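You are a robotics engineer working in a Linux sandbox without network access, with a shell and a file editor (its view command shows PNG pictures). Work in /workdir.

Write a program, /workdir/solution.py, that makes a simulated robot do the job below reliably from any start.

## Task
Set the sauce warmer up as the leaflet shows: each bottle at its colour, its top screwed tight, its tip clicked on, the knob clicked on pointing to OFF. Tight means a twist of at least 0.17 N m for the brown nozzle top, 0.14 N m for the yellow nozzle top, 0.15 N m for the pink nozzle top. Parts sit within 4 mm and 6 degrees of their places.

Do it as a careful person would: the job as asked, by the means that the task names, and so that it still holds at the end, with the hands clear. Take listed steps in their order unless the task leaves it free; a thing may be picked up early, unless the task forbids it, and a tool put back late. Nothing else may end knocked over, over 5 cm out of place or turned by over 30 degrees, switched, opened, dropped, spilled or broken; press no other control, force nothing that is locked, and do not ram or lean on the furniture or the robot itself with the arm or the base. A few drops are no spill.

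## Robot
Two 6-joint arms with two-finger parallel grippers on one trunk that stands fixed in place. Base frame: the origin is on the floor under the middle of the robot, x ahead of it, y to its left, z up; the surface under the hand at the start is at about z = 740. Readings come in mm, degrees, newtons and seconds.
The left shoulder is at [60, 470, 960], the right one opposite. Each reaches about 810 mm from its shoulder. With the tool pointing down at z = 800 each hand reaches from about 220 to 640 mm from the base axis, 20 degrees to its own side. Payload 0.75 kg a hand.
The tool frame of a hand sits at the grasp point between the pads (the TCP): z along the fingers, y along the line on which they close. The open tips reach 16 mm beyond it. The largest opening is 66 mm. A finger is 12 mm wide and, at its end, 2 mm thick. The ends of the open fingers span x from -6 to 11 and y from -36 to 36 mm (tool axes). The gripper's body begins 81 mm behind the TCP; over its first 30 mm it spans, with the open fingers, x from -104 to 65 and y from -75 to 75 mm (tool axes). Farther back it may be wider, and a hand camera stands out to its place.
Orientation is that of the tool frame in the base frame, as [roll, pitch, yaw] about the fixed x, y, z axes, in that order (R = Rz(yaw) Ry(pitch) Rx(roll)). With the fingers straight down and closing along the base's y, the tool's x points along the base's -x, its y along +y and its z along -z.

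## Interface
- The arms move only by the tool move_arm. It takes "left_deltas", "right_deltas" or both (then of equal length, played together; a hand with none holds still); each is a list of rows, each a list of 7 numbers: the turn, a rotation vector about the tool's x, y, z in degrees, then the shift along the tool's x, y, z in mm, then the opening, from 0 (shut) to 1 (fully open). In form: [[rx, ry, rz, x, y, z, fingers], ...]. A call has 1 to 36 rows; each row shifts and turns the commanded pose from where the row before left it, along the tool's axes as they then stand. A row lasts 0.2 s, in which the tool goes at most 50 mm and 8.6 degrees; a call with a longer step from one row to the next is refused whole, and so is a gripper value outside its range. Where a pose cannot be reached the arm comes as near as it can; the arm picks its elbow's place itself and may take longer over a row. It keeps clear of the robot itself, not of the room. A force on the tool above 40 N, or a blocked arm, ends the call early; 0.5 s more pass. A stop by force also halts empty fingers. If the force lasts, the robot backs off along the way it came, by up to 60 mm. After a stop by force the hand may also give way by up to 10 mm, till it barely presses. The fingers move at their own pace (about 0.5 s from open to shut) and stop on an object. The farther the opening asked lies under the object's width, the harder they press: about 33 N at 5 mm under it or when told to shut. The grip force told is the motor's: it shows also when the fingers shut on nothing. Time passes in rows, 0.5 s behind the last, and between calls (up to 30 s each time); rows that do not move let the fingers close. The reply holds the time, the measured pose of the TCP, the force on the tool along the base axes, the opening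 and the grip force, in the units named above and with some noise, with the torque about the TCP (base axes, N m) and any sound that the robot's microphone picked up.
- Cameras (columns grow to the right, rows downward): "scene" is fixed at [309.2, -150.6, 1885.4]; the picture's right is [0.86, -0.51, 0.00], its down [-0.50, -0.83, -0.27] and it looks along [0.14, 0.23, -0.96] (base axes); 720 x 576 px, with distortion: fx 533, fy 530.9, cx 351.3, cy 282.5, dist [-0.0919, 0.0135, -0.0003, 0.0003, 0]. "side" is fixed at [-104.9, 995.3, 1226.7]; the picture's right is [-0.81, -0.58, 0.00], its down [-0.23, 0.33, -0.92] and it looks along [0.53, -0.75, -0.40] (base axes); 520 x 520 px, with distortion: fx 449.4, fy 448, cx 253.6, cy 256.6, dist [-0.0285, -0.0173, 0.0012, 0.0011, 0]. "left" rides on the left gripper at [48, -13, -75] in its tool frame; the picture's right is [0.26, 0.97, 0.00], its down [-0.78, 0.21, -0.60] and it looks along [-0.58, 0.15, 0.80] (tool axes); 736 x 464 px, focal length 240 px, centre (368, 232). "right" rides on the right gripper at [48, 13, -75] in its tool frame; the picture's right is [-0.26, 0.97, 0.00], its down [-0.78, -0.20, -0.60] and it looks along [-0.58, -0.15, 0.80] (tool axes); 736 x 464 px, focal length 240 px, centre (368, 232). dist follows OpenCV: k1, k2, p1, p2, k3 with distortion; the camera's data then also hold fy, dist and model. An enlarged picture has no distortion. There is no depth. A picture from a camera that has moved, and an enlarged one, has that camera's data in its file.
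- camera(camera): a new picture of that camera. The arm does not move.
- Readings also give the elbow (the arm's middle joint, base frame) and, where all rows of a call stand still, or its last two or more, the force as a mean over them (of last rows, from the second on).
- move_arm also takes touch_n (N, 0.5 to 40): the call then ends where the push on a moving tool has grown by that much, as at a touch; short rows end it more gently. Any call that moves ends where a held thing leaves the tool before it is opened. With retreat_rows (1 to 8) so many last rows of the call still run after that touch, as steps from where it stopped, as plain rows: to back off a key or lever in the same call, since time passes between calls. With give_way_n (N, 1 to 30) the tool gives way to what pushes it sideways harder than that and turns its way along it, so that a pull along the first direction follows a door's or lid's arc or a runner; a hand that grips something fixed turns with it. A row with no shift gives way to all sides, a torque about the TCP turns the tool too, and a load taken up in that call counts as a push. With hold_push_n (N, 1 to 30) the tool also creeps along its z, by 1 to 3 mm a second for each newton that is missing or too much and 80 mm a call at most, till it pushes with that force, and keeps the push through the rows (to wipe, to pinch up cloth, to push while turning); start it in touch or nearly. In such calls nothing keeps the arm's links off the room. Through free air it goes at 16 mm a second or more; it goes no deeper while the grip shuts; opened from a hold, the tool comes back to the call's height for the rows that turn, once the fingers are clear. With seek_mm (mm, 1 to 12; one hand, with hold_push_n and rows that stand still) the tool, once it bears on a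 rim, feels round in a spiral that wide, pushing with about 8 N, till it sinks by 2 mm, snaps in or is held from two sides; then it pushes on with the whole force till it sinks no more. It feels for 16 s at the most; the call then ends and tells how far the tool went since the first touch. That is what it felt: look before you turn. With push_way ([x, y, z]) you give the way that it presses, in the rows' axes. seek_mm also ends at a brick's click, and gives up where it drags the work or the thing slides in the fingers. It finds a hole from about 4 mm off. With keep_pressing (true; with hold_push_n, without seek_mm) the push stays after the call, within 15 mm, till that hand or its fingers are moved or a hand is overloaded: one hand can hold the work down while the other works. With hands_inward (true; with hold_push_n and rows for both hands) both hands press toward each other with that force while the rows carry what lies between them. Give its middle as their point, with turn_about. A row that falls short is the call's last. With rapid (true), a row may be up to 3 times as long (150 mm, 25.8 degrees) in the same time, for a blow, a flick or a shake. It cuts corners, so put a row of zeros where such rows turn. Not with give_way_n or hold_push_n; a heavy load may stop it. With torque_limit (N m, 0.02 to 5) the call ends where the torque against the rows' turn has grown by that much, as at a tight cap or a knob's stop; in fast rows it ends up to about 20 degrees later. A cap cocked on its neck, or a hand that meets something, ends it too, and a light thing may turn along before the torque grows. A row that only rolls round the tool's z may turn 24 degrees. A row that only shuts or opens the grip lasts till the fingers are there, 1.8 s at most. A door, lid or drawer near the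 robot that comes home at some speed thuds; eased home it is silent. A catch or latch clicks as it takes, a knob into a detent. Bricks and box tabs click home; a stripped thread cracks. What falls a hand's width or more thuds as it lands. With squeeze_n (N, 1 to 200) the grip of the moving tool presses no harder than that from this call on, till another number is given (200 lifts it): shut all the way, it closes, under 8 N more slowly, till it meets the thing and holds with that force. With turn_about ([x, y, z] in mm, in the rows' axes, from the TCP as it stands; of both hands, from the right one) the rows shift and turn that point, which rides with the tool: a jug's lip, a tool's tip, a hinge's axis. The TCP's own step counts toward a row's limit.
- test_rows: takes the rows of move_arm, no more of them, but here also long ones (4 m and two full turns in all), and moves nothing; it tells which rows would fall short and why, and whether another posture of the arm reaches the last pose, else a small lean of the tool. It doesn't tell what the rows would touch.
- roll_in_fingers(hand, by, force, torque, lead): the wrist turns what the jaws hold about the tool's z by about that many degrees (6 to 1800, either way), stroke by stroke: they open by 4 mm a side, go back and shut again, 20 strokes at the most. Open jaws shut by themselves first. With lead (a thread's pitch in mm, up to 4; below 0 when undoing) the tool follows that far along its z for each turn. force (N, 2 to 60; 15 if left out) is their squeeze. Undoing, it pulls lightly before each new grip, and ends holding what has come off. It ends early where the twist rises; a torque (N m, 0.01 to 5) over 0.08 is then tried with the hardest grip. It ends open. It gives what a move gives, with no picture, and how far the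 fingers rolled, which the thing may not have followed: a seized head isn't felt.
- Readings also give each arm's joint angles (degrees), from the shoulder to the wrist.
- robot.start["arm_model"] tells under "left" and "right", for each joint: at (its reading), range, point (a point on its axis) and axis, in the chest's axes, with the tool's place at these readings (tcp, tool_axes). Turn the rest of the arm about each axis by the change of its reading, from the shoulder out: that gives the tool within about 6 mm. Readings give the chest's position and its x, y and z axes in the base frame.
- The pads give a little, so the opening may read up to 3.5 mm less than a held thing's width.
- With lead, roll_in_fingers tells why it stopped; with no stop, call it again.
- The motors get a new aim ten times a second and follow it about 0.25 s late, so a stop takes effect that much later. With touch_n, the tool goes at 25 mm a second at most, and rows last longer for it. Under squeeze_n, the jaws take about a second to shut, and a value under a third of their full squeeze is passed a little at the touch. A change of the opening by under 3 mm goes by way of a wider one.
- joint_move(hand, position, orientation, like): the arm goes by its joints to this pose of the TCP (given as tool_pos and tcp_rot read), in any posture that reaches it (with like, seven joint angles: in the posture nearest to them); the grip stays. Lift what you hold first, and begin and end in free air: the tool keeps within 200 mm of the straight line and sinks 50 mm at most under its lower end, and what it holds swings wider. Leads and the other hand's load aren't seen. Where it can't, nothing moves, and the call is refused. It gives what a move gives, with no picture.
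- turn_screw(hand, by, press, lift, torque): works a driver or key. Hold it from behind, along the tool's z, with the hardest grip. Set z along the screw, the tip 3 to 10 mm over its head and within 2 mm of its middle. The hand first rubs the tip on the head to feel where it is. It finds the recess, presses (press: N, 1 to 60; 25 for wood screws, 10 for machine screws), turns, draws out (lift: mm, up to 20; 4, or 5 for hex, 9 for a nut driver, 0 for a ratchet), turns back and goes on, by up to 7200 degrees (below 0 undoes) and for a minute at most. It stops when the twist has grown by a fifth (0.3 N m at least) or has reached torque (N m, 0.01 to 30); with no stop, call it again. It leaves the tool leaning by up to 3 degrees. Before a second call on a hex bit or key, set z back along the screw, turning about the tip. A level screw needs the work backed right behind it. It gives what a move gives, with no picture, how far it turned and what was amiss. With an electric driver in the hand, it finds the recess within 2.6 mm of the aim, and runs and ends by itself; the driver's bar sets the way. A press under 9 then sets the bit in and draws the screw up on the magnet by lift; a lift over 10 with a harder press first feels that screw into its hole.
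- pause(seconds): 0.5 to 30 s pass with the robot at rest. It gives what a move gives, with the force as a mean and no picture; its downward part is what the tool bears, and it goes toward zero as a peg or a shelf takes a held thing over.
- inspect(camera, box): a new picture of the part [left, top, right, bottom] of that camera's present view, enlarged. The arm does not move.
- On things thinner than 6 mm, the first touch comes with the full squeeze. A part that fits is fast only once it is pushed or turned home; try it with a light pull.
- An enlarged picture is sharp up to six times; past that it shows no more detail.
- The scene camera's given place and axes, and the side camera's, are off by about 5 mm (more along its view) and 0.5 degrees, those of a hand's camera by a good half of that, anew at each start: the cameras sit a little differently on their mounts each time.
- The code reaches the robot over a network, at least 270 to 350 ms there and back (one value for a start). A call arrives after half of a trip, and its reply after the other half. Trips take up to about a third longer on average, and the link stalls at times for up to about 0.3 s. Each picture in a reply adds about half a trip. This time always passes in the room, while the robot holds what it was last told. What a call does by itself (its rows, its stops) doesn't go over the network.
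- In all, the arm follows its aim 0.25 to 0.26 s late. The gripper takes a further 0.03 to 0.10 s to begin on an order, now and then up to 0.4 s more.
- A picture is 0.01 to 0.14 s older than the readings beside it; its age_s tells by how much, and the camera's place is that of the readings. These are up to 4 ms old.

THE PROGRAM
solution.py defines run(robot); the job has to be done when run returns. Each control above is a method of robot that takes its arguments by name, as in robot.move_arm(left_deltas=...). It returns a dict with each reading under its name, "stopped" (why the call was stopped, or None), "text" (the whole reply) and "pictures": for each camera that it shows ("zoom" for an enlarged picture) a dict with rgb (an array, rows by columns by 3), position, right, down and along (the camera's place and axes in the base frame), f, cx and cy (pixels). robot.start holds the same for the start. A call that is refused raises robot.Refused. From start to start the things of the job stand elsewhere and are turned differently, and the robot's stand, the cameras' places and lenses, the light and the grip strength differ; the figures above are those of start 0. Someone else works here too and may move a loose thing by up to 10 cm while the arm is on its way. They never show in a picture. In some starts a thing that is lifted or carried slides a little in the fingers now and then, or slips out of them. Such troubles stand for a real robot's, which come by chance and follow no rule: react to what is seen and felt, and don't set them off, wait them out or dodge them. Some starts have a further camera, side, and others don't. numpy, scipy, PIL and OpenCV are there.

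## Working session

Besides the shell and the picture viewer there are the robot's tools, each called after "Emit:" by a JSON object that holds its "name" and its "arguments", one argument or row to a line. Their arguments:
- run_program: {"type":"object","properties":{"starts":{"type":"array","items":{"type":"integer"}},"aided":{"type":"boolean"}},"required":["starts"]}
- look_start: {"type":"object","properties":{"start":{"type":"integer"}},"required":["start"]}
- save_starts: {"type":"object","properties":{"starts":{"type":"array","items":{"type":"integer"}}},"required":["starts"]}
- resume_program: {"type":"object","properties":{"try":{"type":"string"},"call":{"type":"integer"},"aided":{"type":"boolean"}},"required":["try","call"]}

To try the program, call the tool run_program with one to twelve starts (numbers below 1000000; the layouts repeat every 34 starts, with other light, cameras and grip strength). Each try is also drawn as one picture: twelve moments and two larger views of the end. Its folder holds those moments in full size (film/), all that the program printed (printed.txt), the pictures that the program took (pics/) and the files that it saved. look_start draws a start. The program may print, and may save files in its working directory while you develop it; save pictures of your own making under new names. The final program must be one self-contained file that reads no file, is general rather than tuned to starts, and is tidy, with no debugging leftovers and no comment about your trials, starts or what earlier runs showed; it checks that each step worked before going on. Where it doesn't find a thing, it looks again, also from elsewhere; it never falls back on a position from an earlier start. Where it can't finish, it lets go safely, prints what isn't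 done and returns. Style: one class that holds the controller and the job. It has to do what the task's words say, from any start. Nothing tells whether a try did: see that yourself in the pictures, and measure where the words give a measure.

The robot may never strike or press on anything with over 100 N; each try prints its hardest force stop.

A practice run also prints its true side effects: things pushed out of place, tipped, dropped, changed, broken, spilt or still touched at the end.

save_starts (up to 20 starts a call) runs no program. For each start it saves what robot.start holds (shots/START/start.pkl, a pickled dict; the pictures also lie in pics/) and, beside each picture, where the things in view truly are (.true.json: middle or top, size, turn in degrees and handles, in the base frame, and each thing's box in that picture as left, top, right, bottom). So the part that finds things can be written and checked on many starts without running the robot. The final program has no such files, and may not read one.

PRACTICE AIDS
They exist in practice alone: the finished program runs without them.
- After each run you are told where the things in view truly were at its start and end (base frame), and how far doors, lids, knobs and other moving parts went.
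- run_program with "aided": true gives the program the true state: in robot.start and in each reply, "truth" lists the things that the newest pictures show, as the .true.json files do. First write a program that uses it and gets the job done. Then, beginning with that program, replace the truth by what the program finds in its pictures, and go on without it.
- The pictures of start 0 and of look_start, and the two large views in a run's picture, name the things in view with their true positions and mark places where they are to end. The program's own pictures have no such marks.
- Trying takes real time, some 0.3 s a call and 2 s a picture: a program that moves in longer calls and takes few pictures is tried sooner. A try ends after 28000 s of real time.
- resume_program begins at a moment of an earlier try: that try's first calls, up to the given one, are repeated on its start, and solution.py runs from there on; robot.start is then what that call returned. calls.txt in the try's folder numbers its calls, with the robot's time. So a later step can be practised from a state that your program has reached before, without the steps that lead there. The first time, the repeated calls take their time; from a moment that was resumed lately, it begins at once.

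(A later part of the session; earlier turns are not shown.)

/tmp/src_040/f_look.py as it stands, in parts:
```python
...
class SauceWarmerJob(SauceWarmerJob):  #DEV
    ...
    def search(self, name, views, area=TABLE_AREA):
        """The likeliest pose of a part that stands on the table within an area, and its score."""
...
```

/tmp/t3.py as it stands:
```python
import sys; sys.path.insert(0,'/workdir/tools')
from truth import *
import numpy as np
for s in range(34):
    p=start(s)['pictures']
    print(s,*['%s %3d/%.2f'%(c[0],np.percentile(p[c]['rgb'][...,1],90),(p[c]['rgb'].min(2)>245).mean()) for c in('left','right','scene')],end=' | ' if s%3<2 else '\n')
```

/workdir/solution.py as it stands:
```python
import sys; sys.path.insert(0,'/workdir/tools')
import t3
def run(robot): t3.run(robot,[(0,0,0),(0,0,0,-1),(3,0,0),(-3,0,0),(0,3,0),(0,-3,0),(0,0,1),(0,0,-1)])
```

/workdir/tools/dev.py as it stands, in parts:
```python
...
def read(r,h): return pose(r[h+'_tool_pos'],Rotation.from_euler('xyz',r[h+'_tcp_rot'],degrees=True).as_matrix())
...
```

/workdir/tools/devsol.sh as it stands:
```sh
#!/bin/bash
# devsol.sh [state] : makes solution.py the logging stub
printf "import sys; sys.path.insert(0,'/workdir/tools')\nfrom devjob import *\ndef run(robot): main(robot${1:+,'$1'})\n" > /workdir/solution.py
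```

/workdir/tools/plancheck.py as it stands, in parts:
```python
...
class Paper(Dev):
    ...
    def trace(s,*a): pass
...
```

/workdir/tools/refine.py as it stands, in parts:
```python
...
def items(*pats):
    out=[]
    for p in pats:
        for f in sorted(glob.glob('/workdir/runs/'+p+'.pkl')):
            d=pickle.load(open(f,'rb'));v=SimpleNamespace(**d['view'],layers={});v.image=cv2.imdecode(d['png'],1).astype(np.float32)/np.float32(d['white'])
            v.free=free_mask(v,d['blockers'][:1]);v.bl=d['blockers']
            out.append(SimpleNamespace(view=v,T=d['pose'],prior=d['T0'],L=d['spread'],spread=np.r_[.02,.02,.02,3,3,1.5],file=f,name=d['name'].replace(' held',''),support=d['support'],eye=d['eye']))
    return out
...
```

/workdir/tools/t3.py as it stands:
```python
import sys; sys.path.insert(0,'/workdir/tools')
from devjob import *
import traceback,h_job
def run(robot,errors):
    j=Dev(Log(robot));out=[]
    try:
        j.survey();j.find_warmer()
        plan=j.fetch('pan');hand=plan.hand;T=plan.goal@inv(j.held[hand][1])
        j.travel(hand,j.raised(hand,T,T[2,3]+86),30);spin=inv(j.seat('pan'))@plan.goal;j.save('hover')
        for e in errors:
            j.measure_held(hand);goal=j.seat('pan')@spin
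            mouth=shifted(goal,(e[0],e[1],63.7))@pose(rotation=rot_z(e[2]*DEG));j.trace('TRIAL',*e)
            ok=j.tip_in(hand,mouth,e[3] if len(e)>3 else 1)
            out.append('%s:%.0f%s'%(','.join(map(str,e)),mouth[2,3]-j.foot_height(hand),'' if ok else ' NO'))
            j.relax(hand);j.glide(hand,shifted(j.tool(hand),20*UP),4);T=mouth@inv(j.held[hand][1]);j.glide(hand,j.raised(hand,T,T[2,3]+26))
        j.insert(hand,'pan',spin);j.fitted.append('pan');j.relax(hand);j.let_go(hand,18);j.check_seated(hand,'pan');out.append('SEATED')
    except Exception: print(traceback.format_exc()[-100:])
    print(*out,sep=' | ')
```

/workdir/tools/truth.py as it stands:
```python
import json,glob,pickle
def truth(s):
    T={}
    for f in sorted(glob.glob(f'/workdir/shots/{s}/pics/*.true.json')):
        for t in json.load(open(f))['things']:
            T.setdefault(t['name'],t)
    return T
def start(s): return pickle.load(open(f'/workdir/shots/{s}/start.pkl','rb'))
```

```bash
cd /workdir
cat > tools/stat.py <<'E'
import sys,glob,re,collections
S=collections.defaultdict(list);sup=collections.defaultdict(list);stops=collections.Counter();tight=[]
for f in sorted(sum((glob.glob('/workdir/runs/%s_*/trace.txt'%r) for r in sys.argv[1:]),[])):
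    L=open(f).read().splitlines();n=0;run=f.split('/')[-2].replace('_start',':');st=[]
    for i,l in enumerate(L):
        if ' sunk ' in l: n+=1
        m=re.search(r'SAVED (\w+ )?(pan|plate|bottle|top|tip|knob)$',l)
        if m: S[m[2]].append((n,run,(m[1] or '')[:1]));n=0
        m=re.search(r' (measure|held) (\w+ )?(housing|pan|plate|bottle|top|tip|knob) (\S+)',l)
        if m: sup[m[1],m[3]].append(float(m[4]))
        if 'stopped in row' in l: st.append('T' if 'torque' in l else 'F')
        m=re.search(r' turned (\d+) push (\d+)',l)
        if m and int(m[2])>8 and 'stopped in row' not in L[i-1]+L[i-2]: st.append('.')
        if 'SAVED tight' in l: tight.append(''.join(st));st=[]
        if ' stroke ' in l: st=[]
for k,v in S.items(): print(k,sorted(collections.Counter(x[0] for x in v).items()),[x for x in v if x[0]>5])
import numpy as np
for k,v in sorted(sup.items()): print(*k,len(v),np.percentile(v,[1,5,25,50]).round(2))
print(' '.join(tight))
E
python3 tools/stat.py 035 036 040 041
```

```text
pan [(1, 13), (2, 2), (3, 1), (4, 1), (6, 4), (11, 2)] [(6, '035:180', ''), (11, '036:193', ''), (11, '036:194', ''), (6, '040:226', ''), (6, '040:229', ''), (6, '041:236', '')]
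plate [(1, 8), (2, 13), (3, 2)] []
bottle [(1, 46), (2, 17), (3, 3), (4, 2)] []
top [(1, 32), (2, 3), (3, 10), (4, 12), (5, 6), (10, 1), (17, 1)] [(17, '035:151', 'y'), (10, '035:176', 'y')]
tip [(1, 56), (2, 6), (3, 1)] []
knob [(1, 5), (2, 14), (3, 2)] []
held bottle 339 [0.65 0.68 0.74 0.79]
held knob 87 [0.63 0.65 0.69 0.73]
held pan 173 [0.36 0.5  0.62 0.69]
held plate 87 [0.64 0.68 0.74 0.78]
held tip 267 [0.71 0.75 0.81 0.85]
held top 387 [0.6  0.62 0.67 0.71]
measure bottle 308 [0.1  0.11 0.79 0.84]
measure housing 75 [0.68 0.7  0.78 0.81]
measure knob 75 [0.62 0.64 0.72 0.77]
measure pan 58 [0.37 0.63 0.69 0.74]
measure plate 196 [0.7  0.74 0.79 0.82]
measure tip 243 [0.62 0.65 0.76 0.8 ]
measure top 531 [0.16 0.22 0.66 0.73]
.TTT ...FFTTFT .FTFTT .F.F.FF.F.TT.T ..F.TFTT ...F.TTT .TFT.T ..FTTT .TFTT ...TFTT .TTFT TF.TT ....FTTT .F.FTTT ..TFFTT .T.TT T..TT .FF.TTT ...TFTFT T.TT ..TTT TT.T ..TTT .T.FTT .TTFT .F.F.TTFF.T ..TTT TTT TT.T .TTT T.TT TTT T...TT .T.TFT .TTT T.TT .TTT F.F..TTT TT..FT T.TT T..FTT T..TFT .TTT ..FFTTT .TTT .TTT .F.FT.F.TFT ..T.TT TTT .T.TT ..TTT ..TFTT T.F..TT TTT TTT .TTT ..TTT ..TTFT .TF.TT ..TTT .TTT ..FTTT ..TFTT TTT .TFTT
```

```bash
cd /workdir && grep -l "crack" runs/*/trace.txt; cat runs/0[34]*/trace.txt | grep -o "heard: [a-z]*" | sort | uniq -c; tools/devsol.sh
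```

```text
     84 heard: snap
      5 heard: thud
```

Emit:
{"name": "run_program", "arguments": {
  "starts": [266,249,251,262,245,256],
  "aided": true
}}

```text
start 266: the program ran to its end; ended at 1831 s after 880 calls; force stops 5, the hardest at 40 N; side effects: none; picture: runs/047_start266/film.png
truly, at the start (base frame, mm): warmer housing middle [476.0, 94.0, 788.0], turned -86.0 degrees; water pan middle [582.0, 470.0, 782.0], turned -151.0 degrees; bottle plate middle [305.0, 312.0, 757.0], turned -91.0 degrees; brown squeeze bottle middle [609.0, -362.0, 814.0], turned -172.0 degrees; yellow squeeze bottle middle [490.0, -120.0, 814.0], turned -21.0 degrees; pink squeeze bottle middle [594.0, -173.0, 814.0], turned 156.0 degrees; brown nozzle top middle [373.0, -149.0, 761.0], turned -56.0 degrees; brown tip cap middle [540.0, -377.0, 749.0], turned -117.0 degrees; yellow nozzle top middle [478.0, -199.0, 761.0], turned -106.0 degrees; yellow tip cap middle [328.0, 6.0, 749.0], turned -112.0 degrees; pink nozzle top middle [412.0, -271.0, 761.0], turned -2.0 degrees; pink tip cap middle [600.0, -271.0, 749.0], turned -41.0 degrees; thermostat knob middle [295.0, -88.0, 753.0], turned -77.0 degrees
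truly, at the end (base frame, mm): warmer housing middle [476.0, 94.0, 788.0], turned -86.0 degrees; water pan middle [478.0, 127.0, 802.0], turned 94.0 degrees; bottle plate middle [477.0, 126.0, 851.0], turned -86.0 degrees; brown squeeze bottle middle [473.0, 197.0, 838.0], turned -69.0 degrees; yellow squeeze bottle middle [478.0, 126.0, 838.0], turned 111.0 degrees; pink squeeze bottle middle [482.0, 55.0, 838.0], turned 115.0 degrees; brown nozzle top middle [473.0, 197.0, 921.0], turned -5.0 degrees; brown tip cap middle [473.0, 197.0, 942.0], turned -115.0 degrees; yellow nozzle top middle [478.0, 126.0, 921.0], turned 7.0 degrees; yellow tip cap middle [478.0, 126.0, 942.0], turned -94.0 degrees; pink nozzle top middle [482.0, 55.0, 921.0], turned -149.0 degrees; pink tip cap middle [482.0, 55.0, 942.0], turned 7.0 degrees; thermostat knob middle [489.0, -24.0, 841.0], turned -86.0 degrees
fitted 12 real 1725 cpu 139

start 249: the program ran to its end; ended at 1694 s after 834 calls; force stops 5, the hardest at 40 N; side effects: none; picture: runs/047_start249/film.png
truly, at the start (base frame, mm): warmer housing middle [543.0, 222.0, 788.0], turned -95.0 degrees; water pan middle [699.0, 568.0, 782.0], turned -17.0 degrees; bottle plate middle [474.0, 671.0, 757.0], turned -107.0 degrees; brown squeeze bottle middle [577.0, -277.0, 814.0], turned 156.0 degrees; yellow squeeze bottle middle [680.0, -47.0, 814.0], turned -38.0 degrees; pink squeeze bottle middle [573.0, 3.0, 814.0], turned -79.0 degrees; brown nozzle top middle [401.0, 62.0, 761.0], turned -122.0 degrees; brown tip cap middle [513.0, -2.0, 749.0], turned 158.0 degrees; yellow nozzle top middle [355.0, -39.0, 761.0], turned -58.0 degrees; yellow tip cap middle [332.0, -190.0, 749.0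], turned -114.0 degrees; pink nozzle top middle [599.0, -121.0, 761.0], turned -172.0 degrees; pink tip cap middle [652.0, 152.0, 749.0], turned -44.0 degrees; thermostat knob middle [358.0, 146.0, 753.0], turned -117.0 degrees; leaflet middle [778.0, 254.0, 873.0], turned -90.0 degrees
truly, at the end (base frame, mm): warmer housing middle [539.0, 220.0, 788.0], turned -95.0 degrees; water pan middle [546.0, 253.0, 802.0], turned -95.0 degrees; bottle plate middle [545.0, 252.0, 851.0], turned -95.0 degrees; brown squeeze bottle middle [551.0, 323.0, 838.0], turned -92.0 degrees; yellow squeeze bottle middle [544.0, 251.0, 838.0], turned 177.0 degrees; pink squeeze bottle middle [538.0, 181.0, 838.0], turned 160.0 degrees; brown nozzle top middle [551.0, 323.0, 921.0], turned -61.0 degrees; brown tip cap middle [551.0, 323.0, 942.0], turned -117.0 degrees; yellow nozzle top middle [544.0, 251.0, 921.0], turned 66.0 degrees; yellow tip cap middle [544.0, 251.0, 942.0], turned -58.0 degrees; pink nozzle top middle [538.0, 181.0, 921.0], turned 26.0 degrees; pink tip cap middle [538.0, 181.0, 942.0], turned 13.0 degrees; thermostat knob middle [534.0, 101.0, 840.0], turned -94.0 degrees
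fitted 12 real 1635 cpu 136

start 251: the program ran to its end; ended at 1790 s after 819 calls; force stops 3, the hardest at 40 N; side effects: none; picture: runs/047_start251/film.png
truly, at the start (base frame, mm): warmer housing middle [546.0, 208.0, 788.0], turned -78.0 degrees; water pan middle [663.0, 529.0, 782.0], turned -44.0 degrees; bottle plate middle [448.0, 518.0, 757.0], turned -82.0 degrees; brown squeeze bottle middle [682.0, -219.0, 814.0], turned -21.0 degrees; yellow squeeze bottle middle [672.0, -13.0, 814.0], turned -78.0 degrees; pink squeeze bottle middle [706.0, -135.0, 814.0], turned 66.0 degrees; brown nozzle top middle [475.0, -46.0, 761.0], turned -66.0 degrees; brown tip cap middle [465.0, -173.0, 749.0], turned 83.0 degrees; yellow nozzle top middle [549.0, -156.0, 761.0], turned -10.0 degrees; yellow tip cap middle [341.0, -83.0, 749.0], turned -164.0 degrees; pink nozzle top middle [556.0, -234.0, 761.0], turned 142.0 degrees; pink tip cap middle [372.0, 312.0, 749.0], turned -178.0 degrees; thermostat knob middle [367.0, 160.0, 753.0], turned 99.0 degrees
truly, at the end (base frame, mm): warmer housing middle [545.0, 208.0, 788.0], turned -79.0 degrees; water pan middle [543.0, 239.0, 802.0], turned -79.0 degrees; bottle plate middle [542.0, 240.0, 851.0], turned -79.0 degrees; brown squeeze bottle middle [527.0, 309.0, 838.0], turned 129.0 degrees; yellow squeeze bottle middle [541.0, 240.0, 838.0], turned 107.0 degrees; pink squeeze bottle middle [555.0, 169.0, 838.0], turned -83.0 degrees; brown nozzle top middle [527.0, 309.0, 921.0], turned 57.0 degrees; brown tip cap middle [527.0, 309.0, 942.0], turned 139.0 degrees; yellow nozzle top middle [541.0, 240.0, 921.0], turned -159.0 degrees; yellow tip cap middle [541.0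, 240.0, 942.0], turned -138.0 degrees; pink nozzle top middle [555.0, 169.0, 921.0], turned 13.0 degrees; pink tip cap middle [555.0, 169.0, 942.0], turned 149.0 degrees; thermostat knob middle [573.0, 92.0, 840.0], turned -79.0 degrees
fitted 12 real 1793 cpu 150

start 262: the program ran to its end; ended at 1681 s after 764 calls; force stops 1, the hardest at 40 N; side effects: none; picture: runs/047_start262/film.png
truly, at the start (base frame, mm): warmer housing middle [416.0, 220.0, 788.0], turned -90.0 degrees; water pan middle [585.0, 565.0, 782.0], turned -47.0 degrees; bottle plate middle [338.0, 517.0, 757.0], turned -54.0 degrees; brown squeeze bottle middle [689.0, -191.0, 814.0], turned -93.0 degrees; yellow squeeze bottle middle [521.0, -1.0, 814.0], turned -61.0 degrees; pink squeeze bottle middle [590.0, -118.0, 814.0], turned -102.0 degrees; brown nozzle top middle [411.0, -46.0, 761.0], turned -147.0 degrees; brown tip cap middle [340.0, -162.0, 749.0], turned 172.0 degrees; yellow nozzle top middle [290.0, -130.0, 761.0], turned 164.0 degrees; yellow tip cap middle [513.0, 88.0, 749.0], turned 35.0 degrees; pink nozzle top middle [512.0, -254.0, 761.0], turned 158.0 degrees; pink tip cap middle [337.0, 19.0, 749.0], turned 139.0 degrees; thermostat knob middle [281.0, -5.0, 753.0], turned 17.0 degrees
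truly, at the end (base frame, mm): warmer housing middle [416.0, 220.0, 788.0], turned -90.0 degrees; water pan middle [422.0, 252.0, 802.0], turned -90.0 degrees; bottle plate middle [422.0, 252.0, 851.0], turned -89.0 degrees; brown squeeze bottle middle [420.0, 324.0, 838.0], turned 35.0 degrees; yellow squeeze bottle middle [421.0, 252.0, 838.0], turned 54.0 degrees; pink squeeze bottle middle [422.0, 181.0, 838.0], turned -3.0 degrees; brown nozzle top middle [420.0, 324.0, 921.0], turned -17.0 degrees; brown tip cap middle [420.0, 324.0, 942.0], turned -140.0 degrees; yellow nozzle top middle [421.0, 252.0, 921.0], turned -29.0 degrees; yellow tip cap middle [421.0, 252.0, 942.0], turned 34.0 degrees; pink nozzle top middle [422.0, 181.0, 921.0], turned -110.0 degrees; pink tip cap middle [422.0, 181.0, 942.0], turned 33.0 degrees; thermostat knob middle [422.0, 101.0, 840.0], turned -90.0 degrees
fitted 12 real 1713 cpu 153

start 245: the program ran to its end; ended at 2047 s after 971 calls; force stops 5, the hardest at 40 N; side effects: none; picture: runs/047_start245/film.png
truly, at the start (base frame, mm): warmer housing middle [511.0, 100.0, 788.0], turned -88.0 degrees; water pan middle [533.0, 427.0, 782.0], turned -98.0 degrees; bottle plate middle [322.0, 352.0, 757.0], turned -73.0 degrees; brown squeeze bottle middle [727.0, -245.0, 814.0], turned -160.0 degrees; yellow squeeze bottle middle [381.0, -102.0, 814.0], turned 5.0 degrees; pink squeeze bottle middle [617.0, -216.0, 814.0], turned -154.0 degrees; brown nozzle top middle [508.0, -154.0, 761.0], turned -94.0 degrees; brown tip cap middle [380.0, -330.0, 749.0], turned -22.0 degrees; yellow nozzle top middle [371.0, -230.0, 761.0], turned 136.0 degrees; yellow tip cap middle [606.0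, -299.0, 749.0], turned -85.0 degrees; pink nozzle top middle [531.0, -221.0, 761.0], turned -76.0 degrees; pink tip cap middle [578.0, -120.0, 749.0], turned 52.0 degrees; thermostat knob middle [332.0, -30.0, 753.0], turned 74.0 degrees
truly, at the end (base frame, mm): warmer housing middle [510.0, 99.0, 788.0], turned -88.0 degrees; water pan middle [513.0, 132.0, 802.0], turned 92.0 degrees; bottle plate middle [512.0, 133.0, 851.0], turned -88.0 degrees; brown squeeze bottle middle [511.0, 203.0, 838.0], turned -19.0 degrees; yellow squeeze bottle middle [511.0, 133.0, 838.0], turned -22.0 degrees; pink squeeze bottle middle [514.0, 62.0, 838.0], turned -120.0 degrees; brown nozzle top middle [511.0, 203.0, 921.0], turned -17.0 degrees; brown tip cap middle [511.0, 203.0, 942.0], turned -34.0 degrees; yellow nozzle top middle [511.0, 133.0, 921.0], turned 171.0 degrees; yellow tip cap middle [511.0, 133.0, 942.0], turned 35.0 degrees; pink nozzle top middle [514.0, 62.0, 921.0], turned 51.0 degrees; pink tip cap middle [514.0, 62.0, 942.0], turned 128.0 degrees; thermostat knob middle [518.0, -20.0, 840.0], turned -88.0 degrees
fitted 12 real 1932 cpu 151

start 256: the program ran to its end; ended at 1786 s after 863 calls; force stops 4, the hardest at 40 N; side effects: none; picture: runs/047_start256/film.png
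truly, at the start (base frame, mm): warmer housing middle [472.0, 107.0, 788.0], turned -89.0 degrees; water pan middle [536.0, 490.0, 782.0], turned 98.0 degrees; bottle plate middle [352.0, 420.0, 757.0], turned -71.0 degrees; brown squeeze bottle middle [484.0, -246.0, 814.0], turned -2.0 degrees; yellow squeeze bottle middle [526.0, -138.0, 814.0], turned -4.0 degrees; pink squeeze bottle middle [598.0, -236.0, 814.0], turned 130.0 degrees; brown nozzle top middle [349.0, -38.0, 761.0], turned 8.0 degrees; brown tip cap middle [362.0, 47.0, 749.0], turned 56.0 degrees; yellow nozzle top middle [391.0, -266.0, 761.0], turned -114.0 degrees; yellow tip cap middle [389.0, -100.0, 749.0], turned -57.0 degrees; pink nozzle top middle [574.0, -346.0, 761.0], turned -108.0 degrees; pink tip cap middle [570.0, -28.0, 749.0], turned 30.0 degrees; thermostat knob middle [302.0, 60.0, 753.0], turned -100.0 degrees; leaflet middle [699.0, 39.0, 873.0], turned -88.0 degrees
truly, at the end (base frame, mm): warmer housing middle [469.0, 111.0, 788.0], turned -87.0 degrees; water pan middle [473.0, 143.0, 802.0], turned 93.0 degrees; bottle plate middle [472.0, 144.0, 851.0], turned -87.0 degrees; brown squeeze bottle middle [469.0, 216.0, 838.0], turned 156.0 degrees; yellow squeeze bottle middle [473.0, 144.0, 838.0], turned -155.0 degrees; pink squeeze bottle middle [475.0, 74.0, 838.0], turned 172.0 degrees; brown nozzle top middle [469.0, 216.0, 921.0], turned 46.0 degrees; brown tip cap middle [469.0, 216.0, 942.0], turned 63.0 degrees; yellow nozzle top middle [473.0, 144.0, 921.0], turned 37.0 degrees; yellow tip cap middle [473.0, 144.0, 942.0], turned -99.0 degrees; pink nozzle top middle [475.0, 74.0, 921.0], turned 1.0 degrees; pink tip cap middle [475.0, 74.0, 942.0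], turned 63.0 degrees; thermostat knob middle [479.0, -8.0, 840.0], turned -87.0 degrees
fitted 12 real 1770 cpu 164
```

```bash
cd /workdir && cat tools/scr.py | head -40; python3 tools/scr.py 047 2>&1 | tail -40; grep -B6 "SAVED tight" runs/047_*/trace.txt | grep THREAD | tail -40
```

```text
import sys,re
for run in sys.argv[1:]:
    print('==',run);out=''
    for l in open(f'/workdir/runs/{run}/trace.txt'):
        w=l.split()
        if ' stroke ' in l: print(out);out='%s %s n%s,%s %s %s:'%(w[0],w[3][0],w[4],w[5],w[-6][:-1],w[-1][:-1])
        elif w[2]=='pressed': out+=' (%.0f)'%float(re.search(r'F \[(.*?)\]',l)[1].split()[2])
        elif 'NOTE stopped' in l and out: out+=' %s%s'%('T' if 'torque' in l else 'F' if 'force' in l else '?',re.search(r'row (\d+)',l)[1])
        elif w[2]=='turned': out+=' %s/p%s/m%.0f/f%.0f'%(w[3],w[5],-100*float(re.search(r'Mz (\S+)',l)[1]),float(re.search(r'F \[(.*?)\]',l)[1].split()[2]))
        elif 'THREAD' in l and out: out+='=%s |'%w[3]
        elif 'SAVED tight' in l or 'FAILED' in l: print(out,' '.join(w[2:4]));out=''
== 047
Traceback (most recent call last):
  File "/workdir/tools/scr.py", line 4, in <module>
    for l in open(f'/workdir/runs/{run}/trace.txt'):
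             ~~~~^^^^^^^^^^^^^^^^^^^^^^^^^^^^^^^^^^
FileNotFoundError: [Errno 2] No such file or directory: '/workdir/runs/047/trace.txt'
runs/047_start245/trace.txt- 342  760.7       THREAD -6 bottle yaw -17 [512.0, 203.0, 921.0] 0
runs/047_start245/trace.txt- 533 1159.9       THREAD 0 bottle yaw -21 [512.0, 131.0, 921.0] 0
runs/047_start245/trace.txt- 753 1602.7       THREAD -1 bottle yaw -120 [516.0, 63.0, 921.0] 0
runs/047_start249/trace.txt- 404  839.6       THREAD -8 bottle yaw -92 [552.0, 321.0, 921.0] 0
runs/047_start249/trace.txt- 520 1081.1       THREAD 0 bottle yaw 177 [544.0, 251.0, 921.0] 0
runs/047_start249/trace.txt- 666 1378.9       THREAD -4 bottle yaw 160 [537.0, 181.0, 921.0] 0
runs/047_start251/trace.txt- 352  808.1       THREAD -4 bottle yaw 130 [528.0, 307.0, 921.0] 0
runs/047_start251/trace.txt- 485 1091.5       THREAD -6 bottle yaw 108 [542.0, 238.0, 921.0] 0
runs/047_start251/trace.txt- 679 1502.2       THREAD -5 bottle yaw -83 [557.0, 169.0, 921.0] 0
runs/047_start256/trace.txt- 394  832.0       THREAD -1 bottle yaw 157 [467.0, 216.0, 921.0] 0
runs/047_start256/trace.txt- 506 1076.5       THREAD 1 bottle yaw -156 [470.0, 145.0, 921.0] 0
runs/047_start256/trace.txt- 689 1431.9       THREAD -11 bottle yaw 171 [475.0, 75.0, 921.0] 0
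runs/047_start262/trace.txt- 350  788.4       THREAD -4 bottle yaw 37 [420.0, 321.0, 921.0] 0
runs/047_start262/trace.txt- 459 1033.8       THREAD 0 bottle yaw 56 [423.0, 250.0, 921.0] 0
runs/047_start262/trace.txt- 598 1338.1       THREAD 0 bottle yaw 90 [420.0, 172.0, 927.0] 5
runs/047_start266/trace.txt- 350  757.7       THREAD -7 bottle yaw -67 [472.0, 197.0, 921.0] 0
runs/047_start266/trace.txt- 497 1069.2       THREAD 0 bottle yaw 111 [476.0, 126.0, 921.0] 0
runs/047_start266/trace.txt- 728 1525.5       THREAD -1 bottle yaw 115 [482.0, 56.0, 921.0] 0
```

```bash
cd /workdir && cat tools/build.py; ls runs | tail -20
```

```text
"""src/*.py -> solution.py (or the file given)"""
import glob,re,sys
out=[]
for f in sorted(glob.glob('/workdir/src/[a-z]_*.py')):
    for l in open(f).read().rstrip('\n').split('\n'):
        if l.rstrip().endswith('#DEV'): continue
        out.append(l[5:] if l.startswith('#KEEP') else l)
s=re.sub(r'\n{4,}','\n\n\n','\n'.join(out))+'\n'
assert 'trace' not in s and 'DEV' not in s
compile(s,'solution.py','exec')
open(sys.argv[1] if sys.argv[1:] else '/workdir/solution.py','w').write(s)
print(s.count('\n'),'lines; longest',max(map(len,s.split('\n'))))
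043_start194
043_start232
044_start11
044_start229
044_start232
044_start236
045_start11
045_start194
045_start232
045_start236
046_start194
046_start229
046_start232
046_start236
047_start245
047_start249
047_start251
047_start256
047_start262
047_start266
```

```bash
cd /workdir && python3 tools/scr.py 047_start256 047_start249 047_start262 2>&1 | tail -80
```

```text
== 047_start256

294 l n36,11 t0.0 t0.0:=0 | (13) 280/p5/m6/f14=274 | (10) 560/p5/m6/f18=184 | (17) 840/p5/m15/f15=-18 | (28) 880/p13/m19/f27=-10 | (28) 920/p14/m22/f33=-8 | (31) 960/p16/m27/f33=-6 | (33) F3 968/p18/m-7/f6=-1 | (28) T4 980/p16/m-6/f6=-2 | F8 (8) 980/p16/m1/f8=-2 | (30) T4 992/p14/m-4/f7=-2 | (24) T3 996/p14/m-5/f6=-1 | SAVED tight

439 l n36,11 t0.0 t0.0:=0 | (13) 280/p5/m4/f7=264 | (17) 560/p5/m7/f16=179 | (16) 840/p5/m13/f19=-17 | (18) 880/p13/m25/f24=-6 | (23) T6 896/p14/m-10/f7=1 | (23) T4 908/p15/m-7/f4=0 | (25) T3 912/p16/m-6/f4=1 | SAVED tight

559 l n16,11 t8.0 t4.0:=0 | (16) 120/p5/m6/f6=99 | (13) 240/p5/m6/f6=211 | (9) 360/p5/m10/f6=312 | (18) 480/p5/m13/f8=56 | (11) 600/p5/m6/f7=155 | (19) 720/p5/m8/f6=264 | (10) 840/p5/m13/f8=-22 | (17) 960/p5/m13/f5=-22 | (23) F3 968/p13/m-10/f4=-14 | (27) 1008/p11/m24/f21=-11 | (19) F3 1016/p12/m-7/f2=-11 | (25) T5 1028/p10/m-3/f0=-11 | (17) T3 1032/p11/m-8/f3=-10 | (17) T3 1036/p12/m-5/f4=-11 | SAVED tight
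== 047_start249

300 l n36,11 t0.0 t0.0:=0 | (17) 280/p5/m9/f19=277 | (11) 560/p5/m10/f18=183 | (9) 840/p5/m17/f20=-18 | (26) 880/p13/m19/f20=-12 | (32) 920/p14/m24/f29=-10 | (30) 960/p16/m27/f28=-8 | F8 (3) 960/p18/m-3/f3=-8 | (30) T3 964/p16/m-11/f0=-7 | F8 (5) 964/p16/m3/f5=-8 | (33) T3 972/p14/m-4/f1=-8 | (27) T3 976/p14/m-9/f4=-8 | SAVED tight

433 l n36,11 t0.0 t0.0:=0 | (20) 280/p5/m9/f20=278 | (16) 560/p5/m9/f12=194 | (14) 840/p5/m14/f12=-19 | (24) 880/p13/m15/f18=-7 | (33) 920/p14/m25/f27=-6 | (36) T4 932/p16/m-1/f4=0 | F8 (3) 932/p16/m-1/f3=0 | (25) T3 936/p14/m-6/f3=0 | (21) T3 944/p15/m-7/f4=0 | SAVED tight

574 l n36,11 t0.0 t0.0:=0 | (7) 280/p5/m6/f14=263 | (15) 560/p5/m6/f19=167 | (20) 840/p5/m13/f20=-20 | (16) 880/p13/m22/f28=-11 | (26) F6 896/p14/m-7/f3=-7 | F8 (5) 896/p12/m2/f5=-7 | (21) T3 900/p10/m-9/f3=-4 | (28) T7 920/p11/m-8/f3=-4 | (22) T3 928/p12/m-6/f3=-4 | SAVED tight
== 047_start262

273 l n36,11 t0.0 t0.0:=0 | (13) 280/p5/m12/f16=274 | (11) 560/p5/m12/f14=184 | (16) 840/p5/m13/f13=-18 | (27) 880/p13/m30/f28=-9 | (30) 920/p14/m38/f26=-6 | (29) T10 956/p16/m-4/f4=-4 | (33) T3 964/p16/m2/f5=-5 | (36) T3 968/p17/m-8/f2=-4 | SAVED tight

381 l n36,11 t0.0 t0.0:=0 | (12) 280/p5/m7/f15=274 | (12) 560/p5/m14/f18=189 | (11) 840/p5/m16/f12=-17 | (26) 880/p13/m35/f28=-6 | (35) T3 884/p14/m-6/f1=-2 | (29) T3 892/p15/m-8/f2=0 | (32) 932/p16/m34/f30=0 | (34) T3 932/p17/m-5/f2=0 | SAVED tight

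509 l n36,11 t0.0 t0.0:=0 | (14) 280/p5/m8/f18=277 | (12) 560/p5/m8/f15=189 | (14) 840/p5/m19/f18=-11 | (30) 880/p13/m32/f30=-5 | (25) 920/p14/m30/f29=-5 | (29) T3 924/p16/m-10/f6=-1 | (34) T3 928/p16/m-4/f6=0 | (37) F2 928/p17/m1/f7=0 | (26) T3 932/p15/m-7/f6=0 | SAVED tight
```

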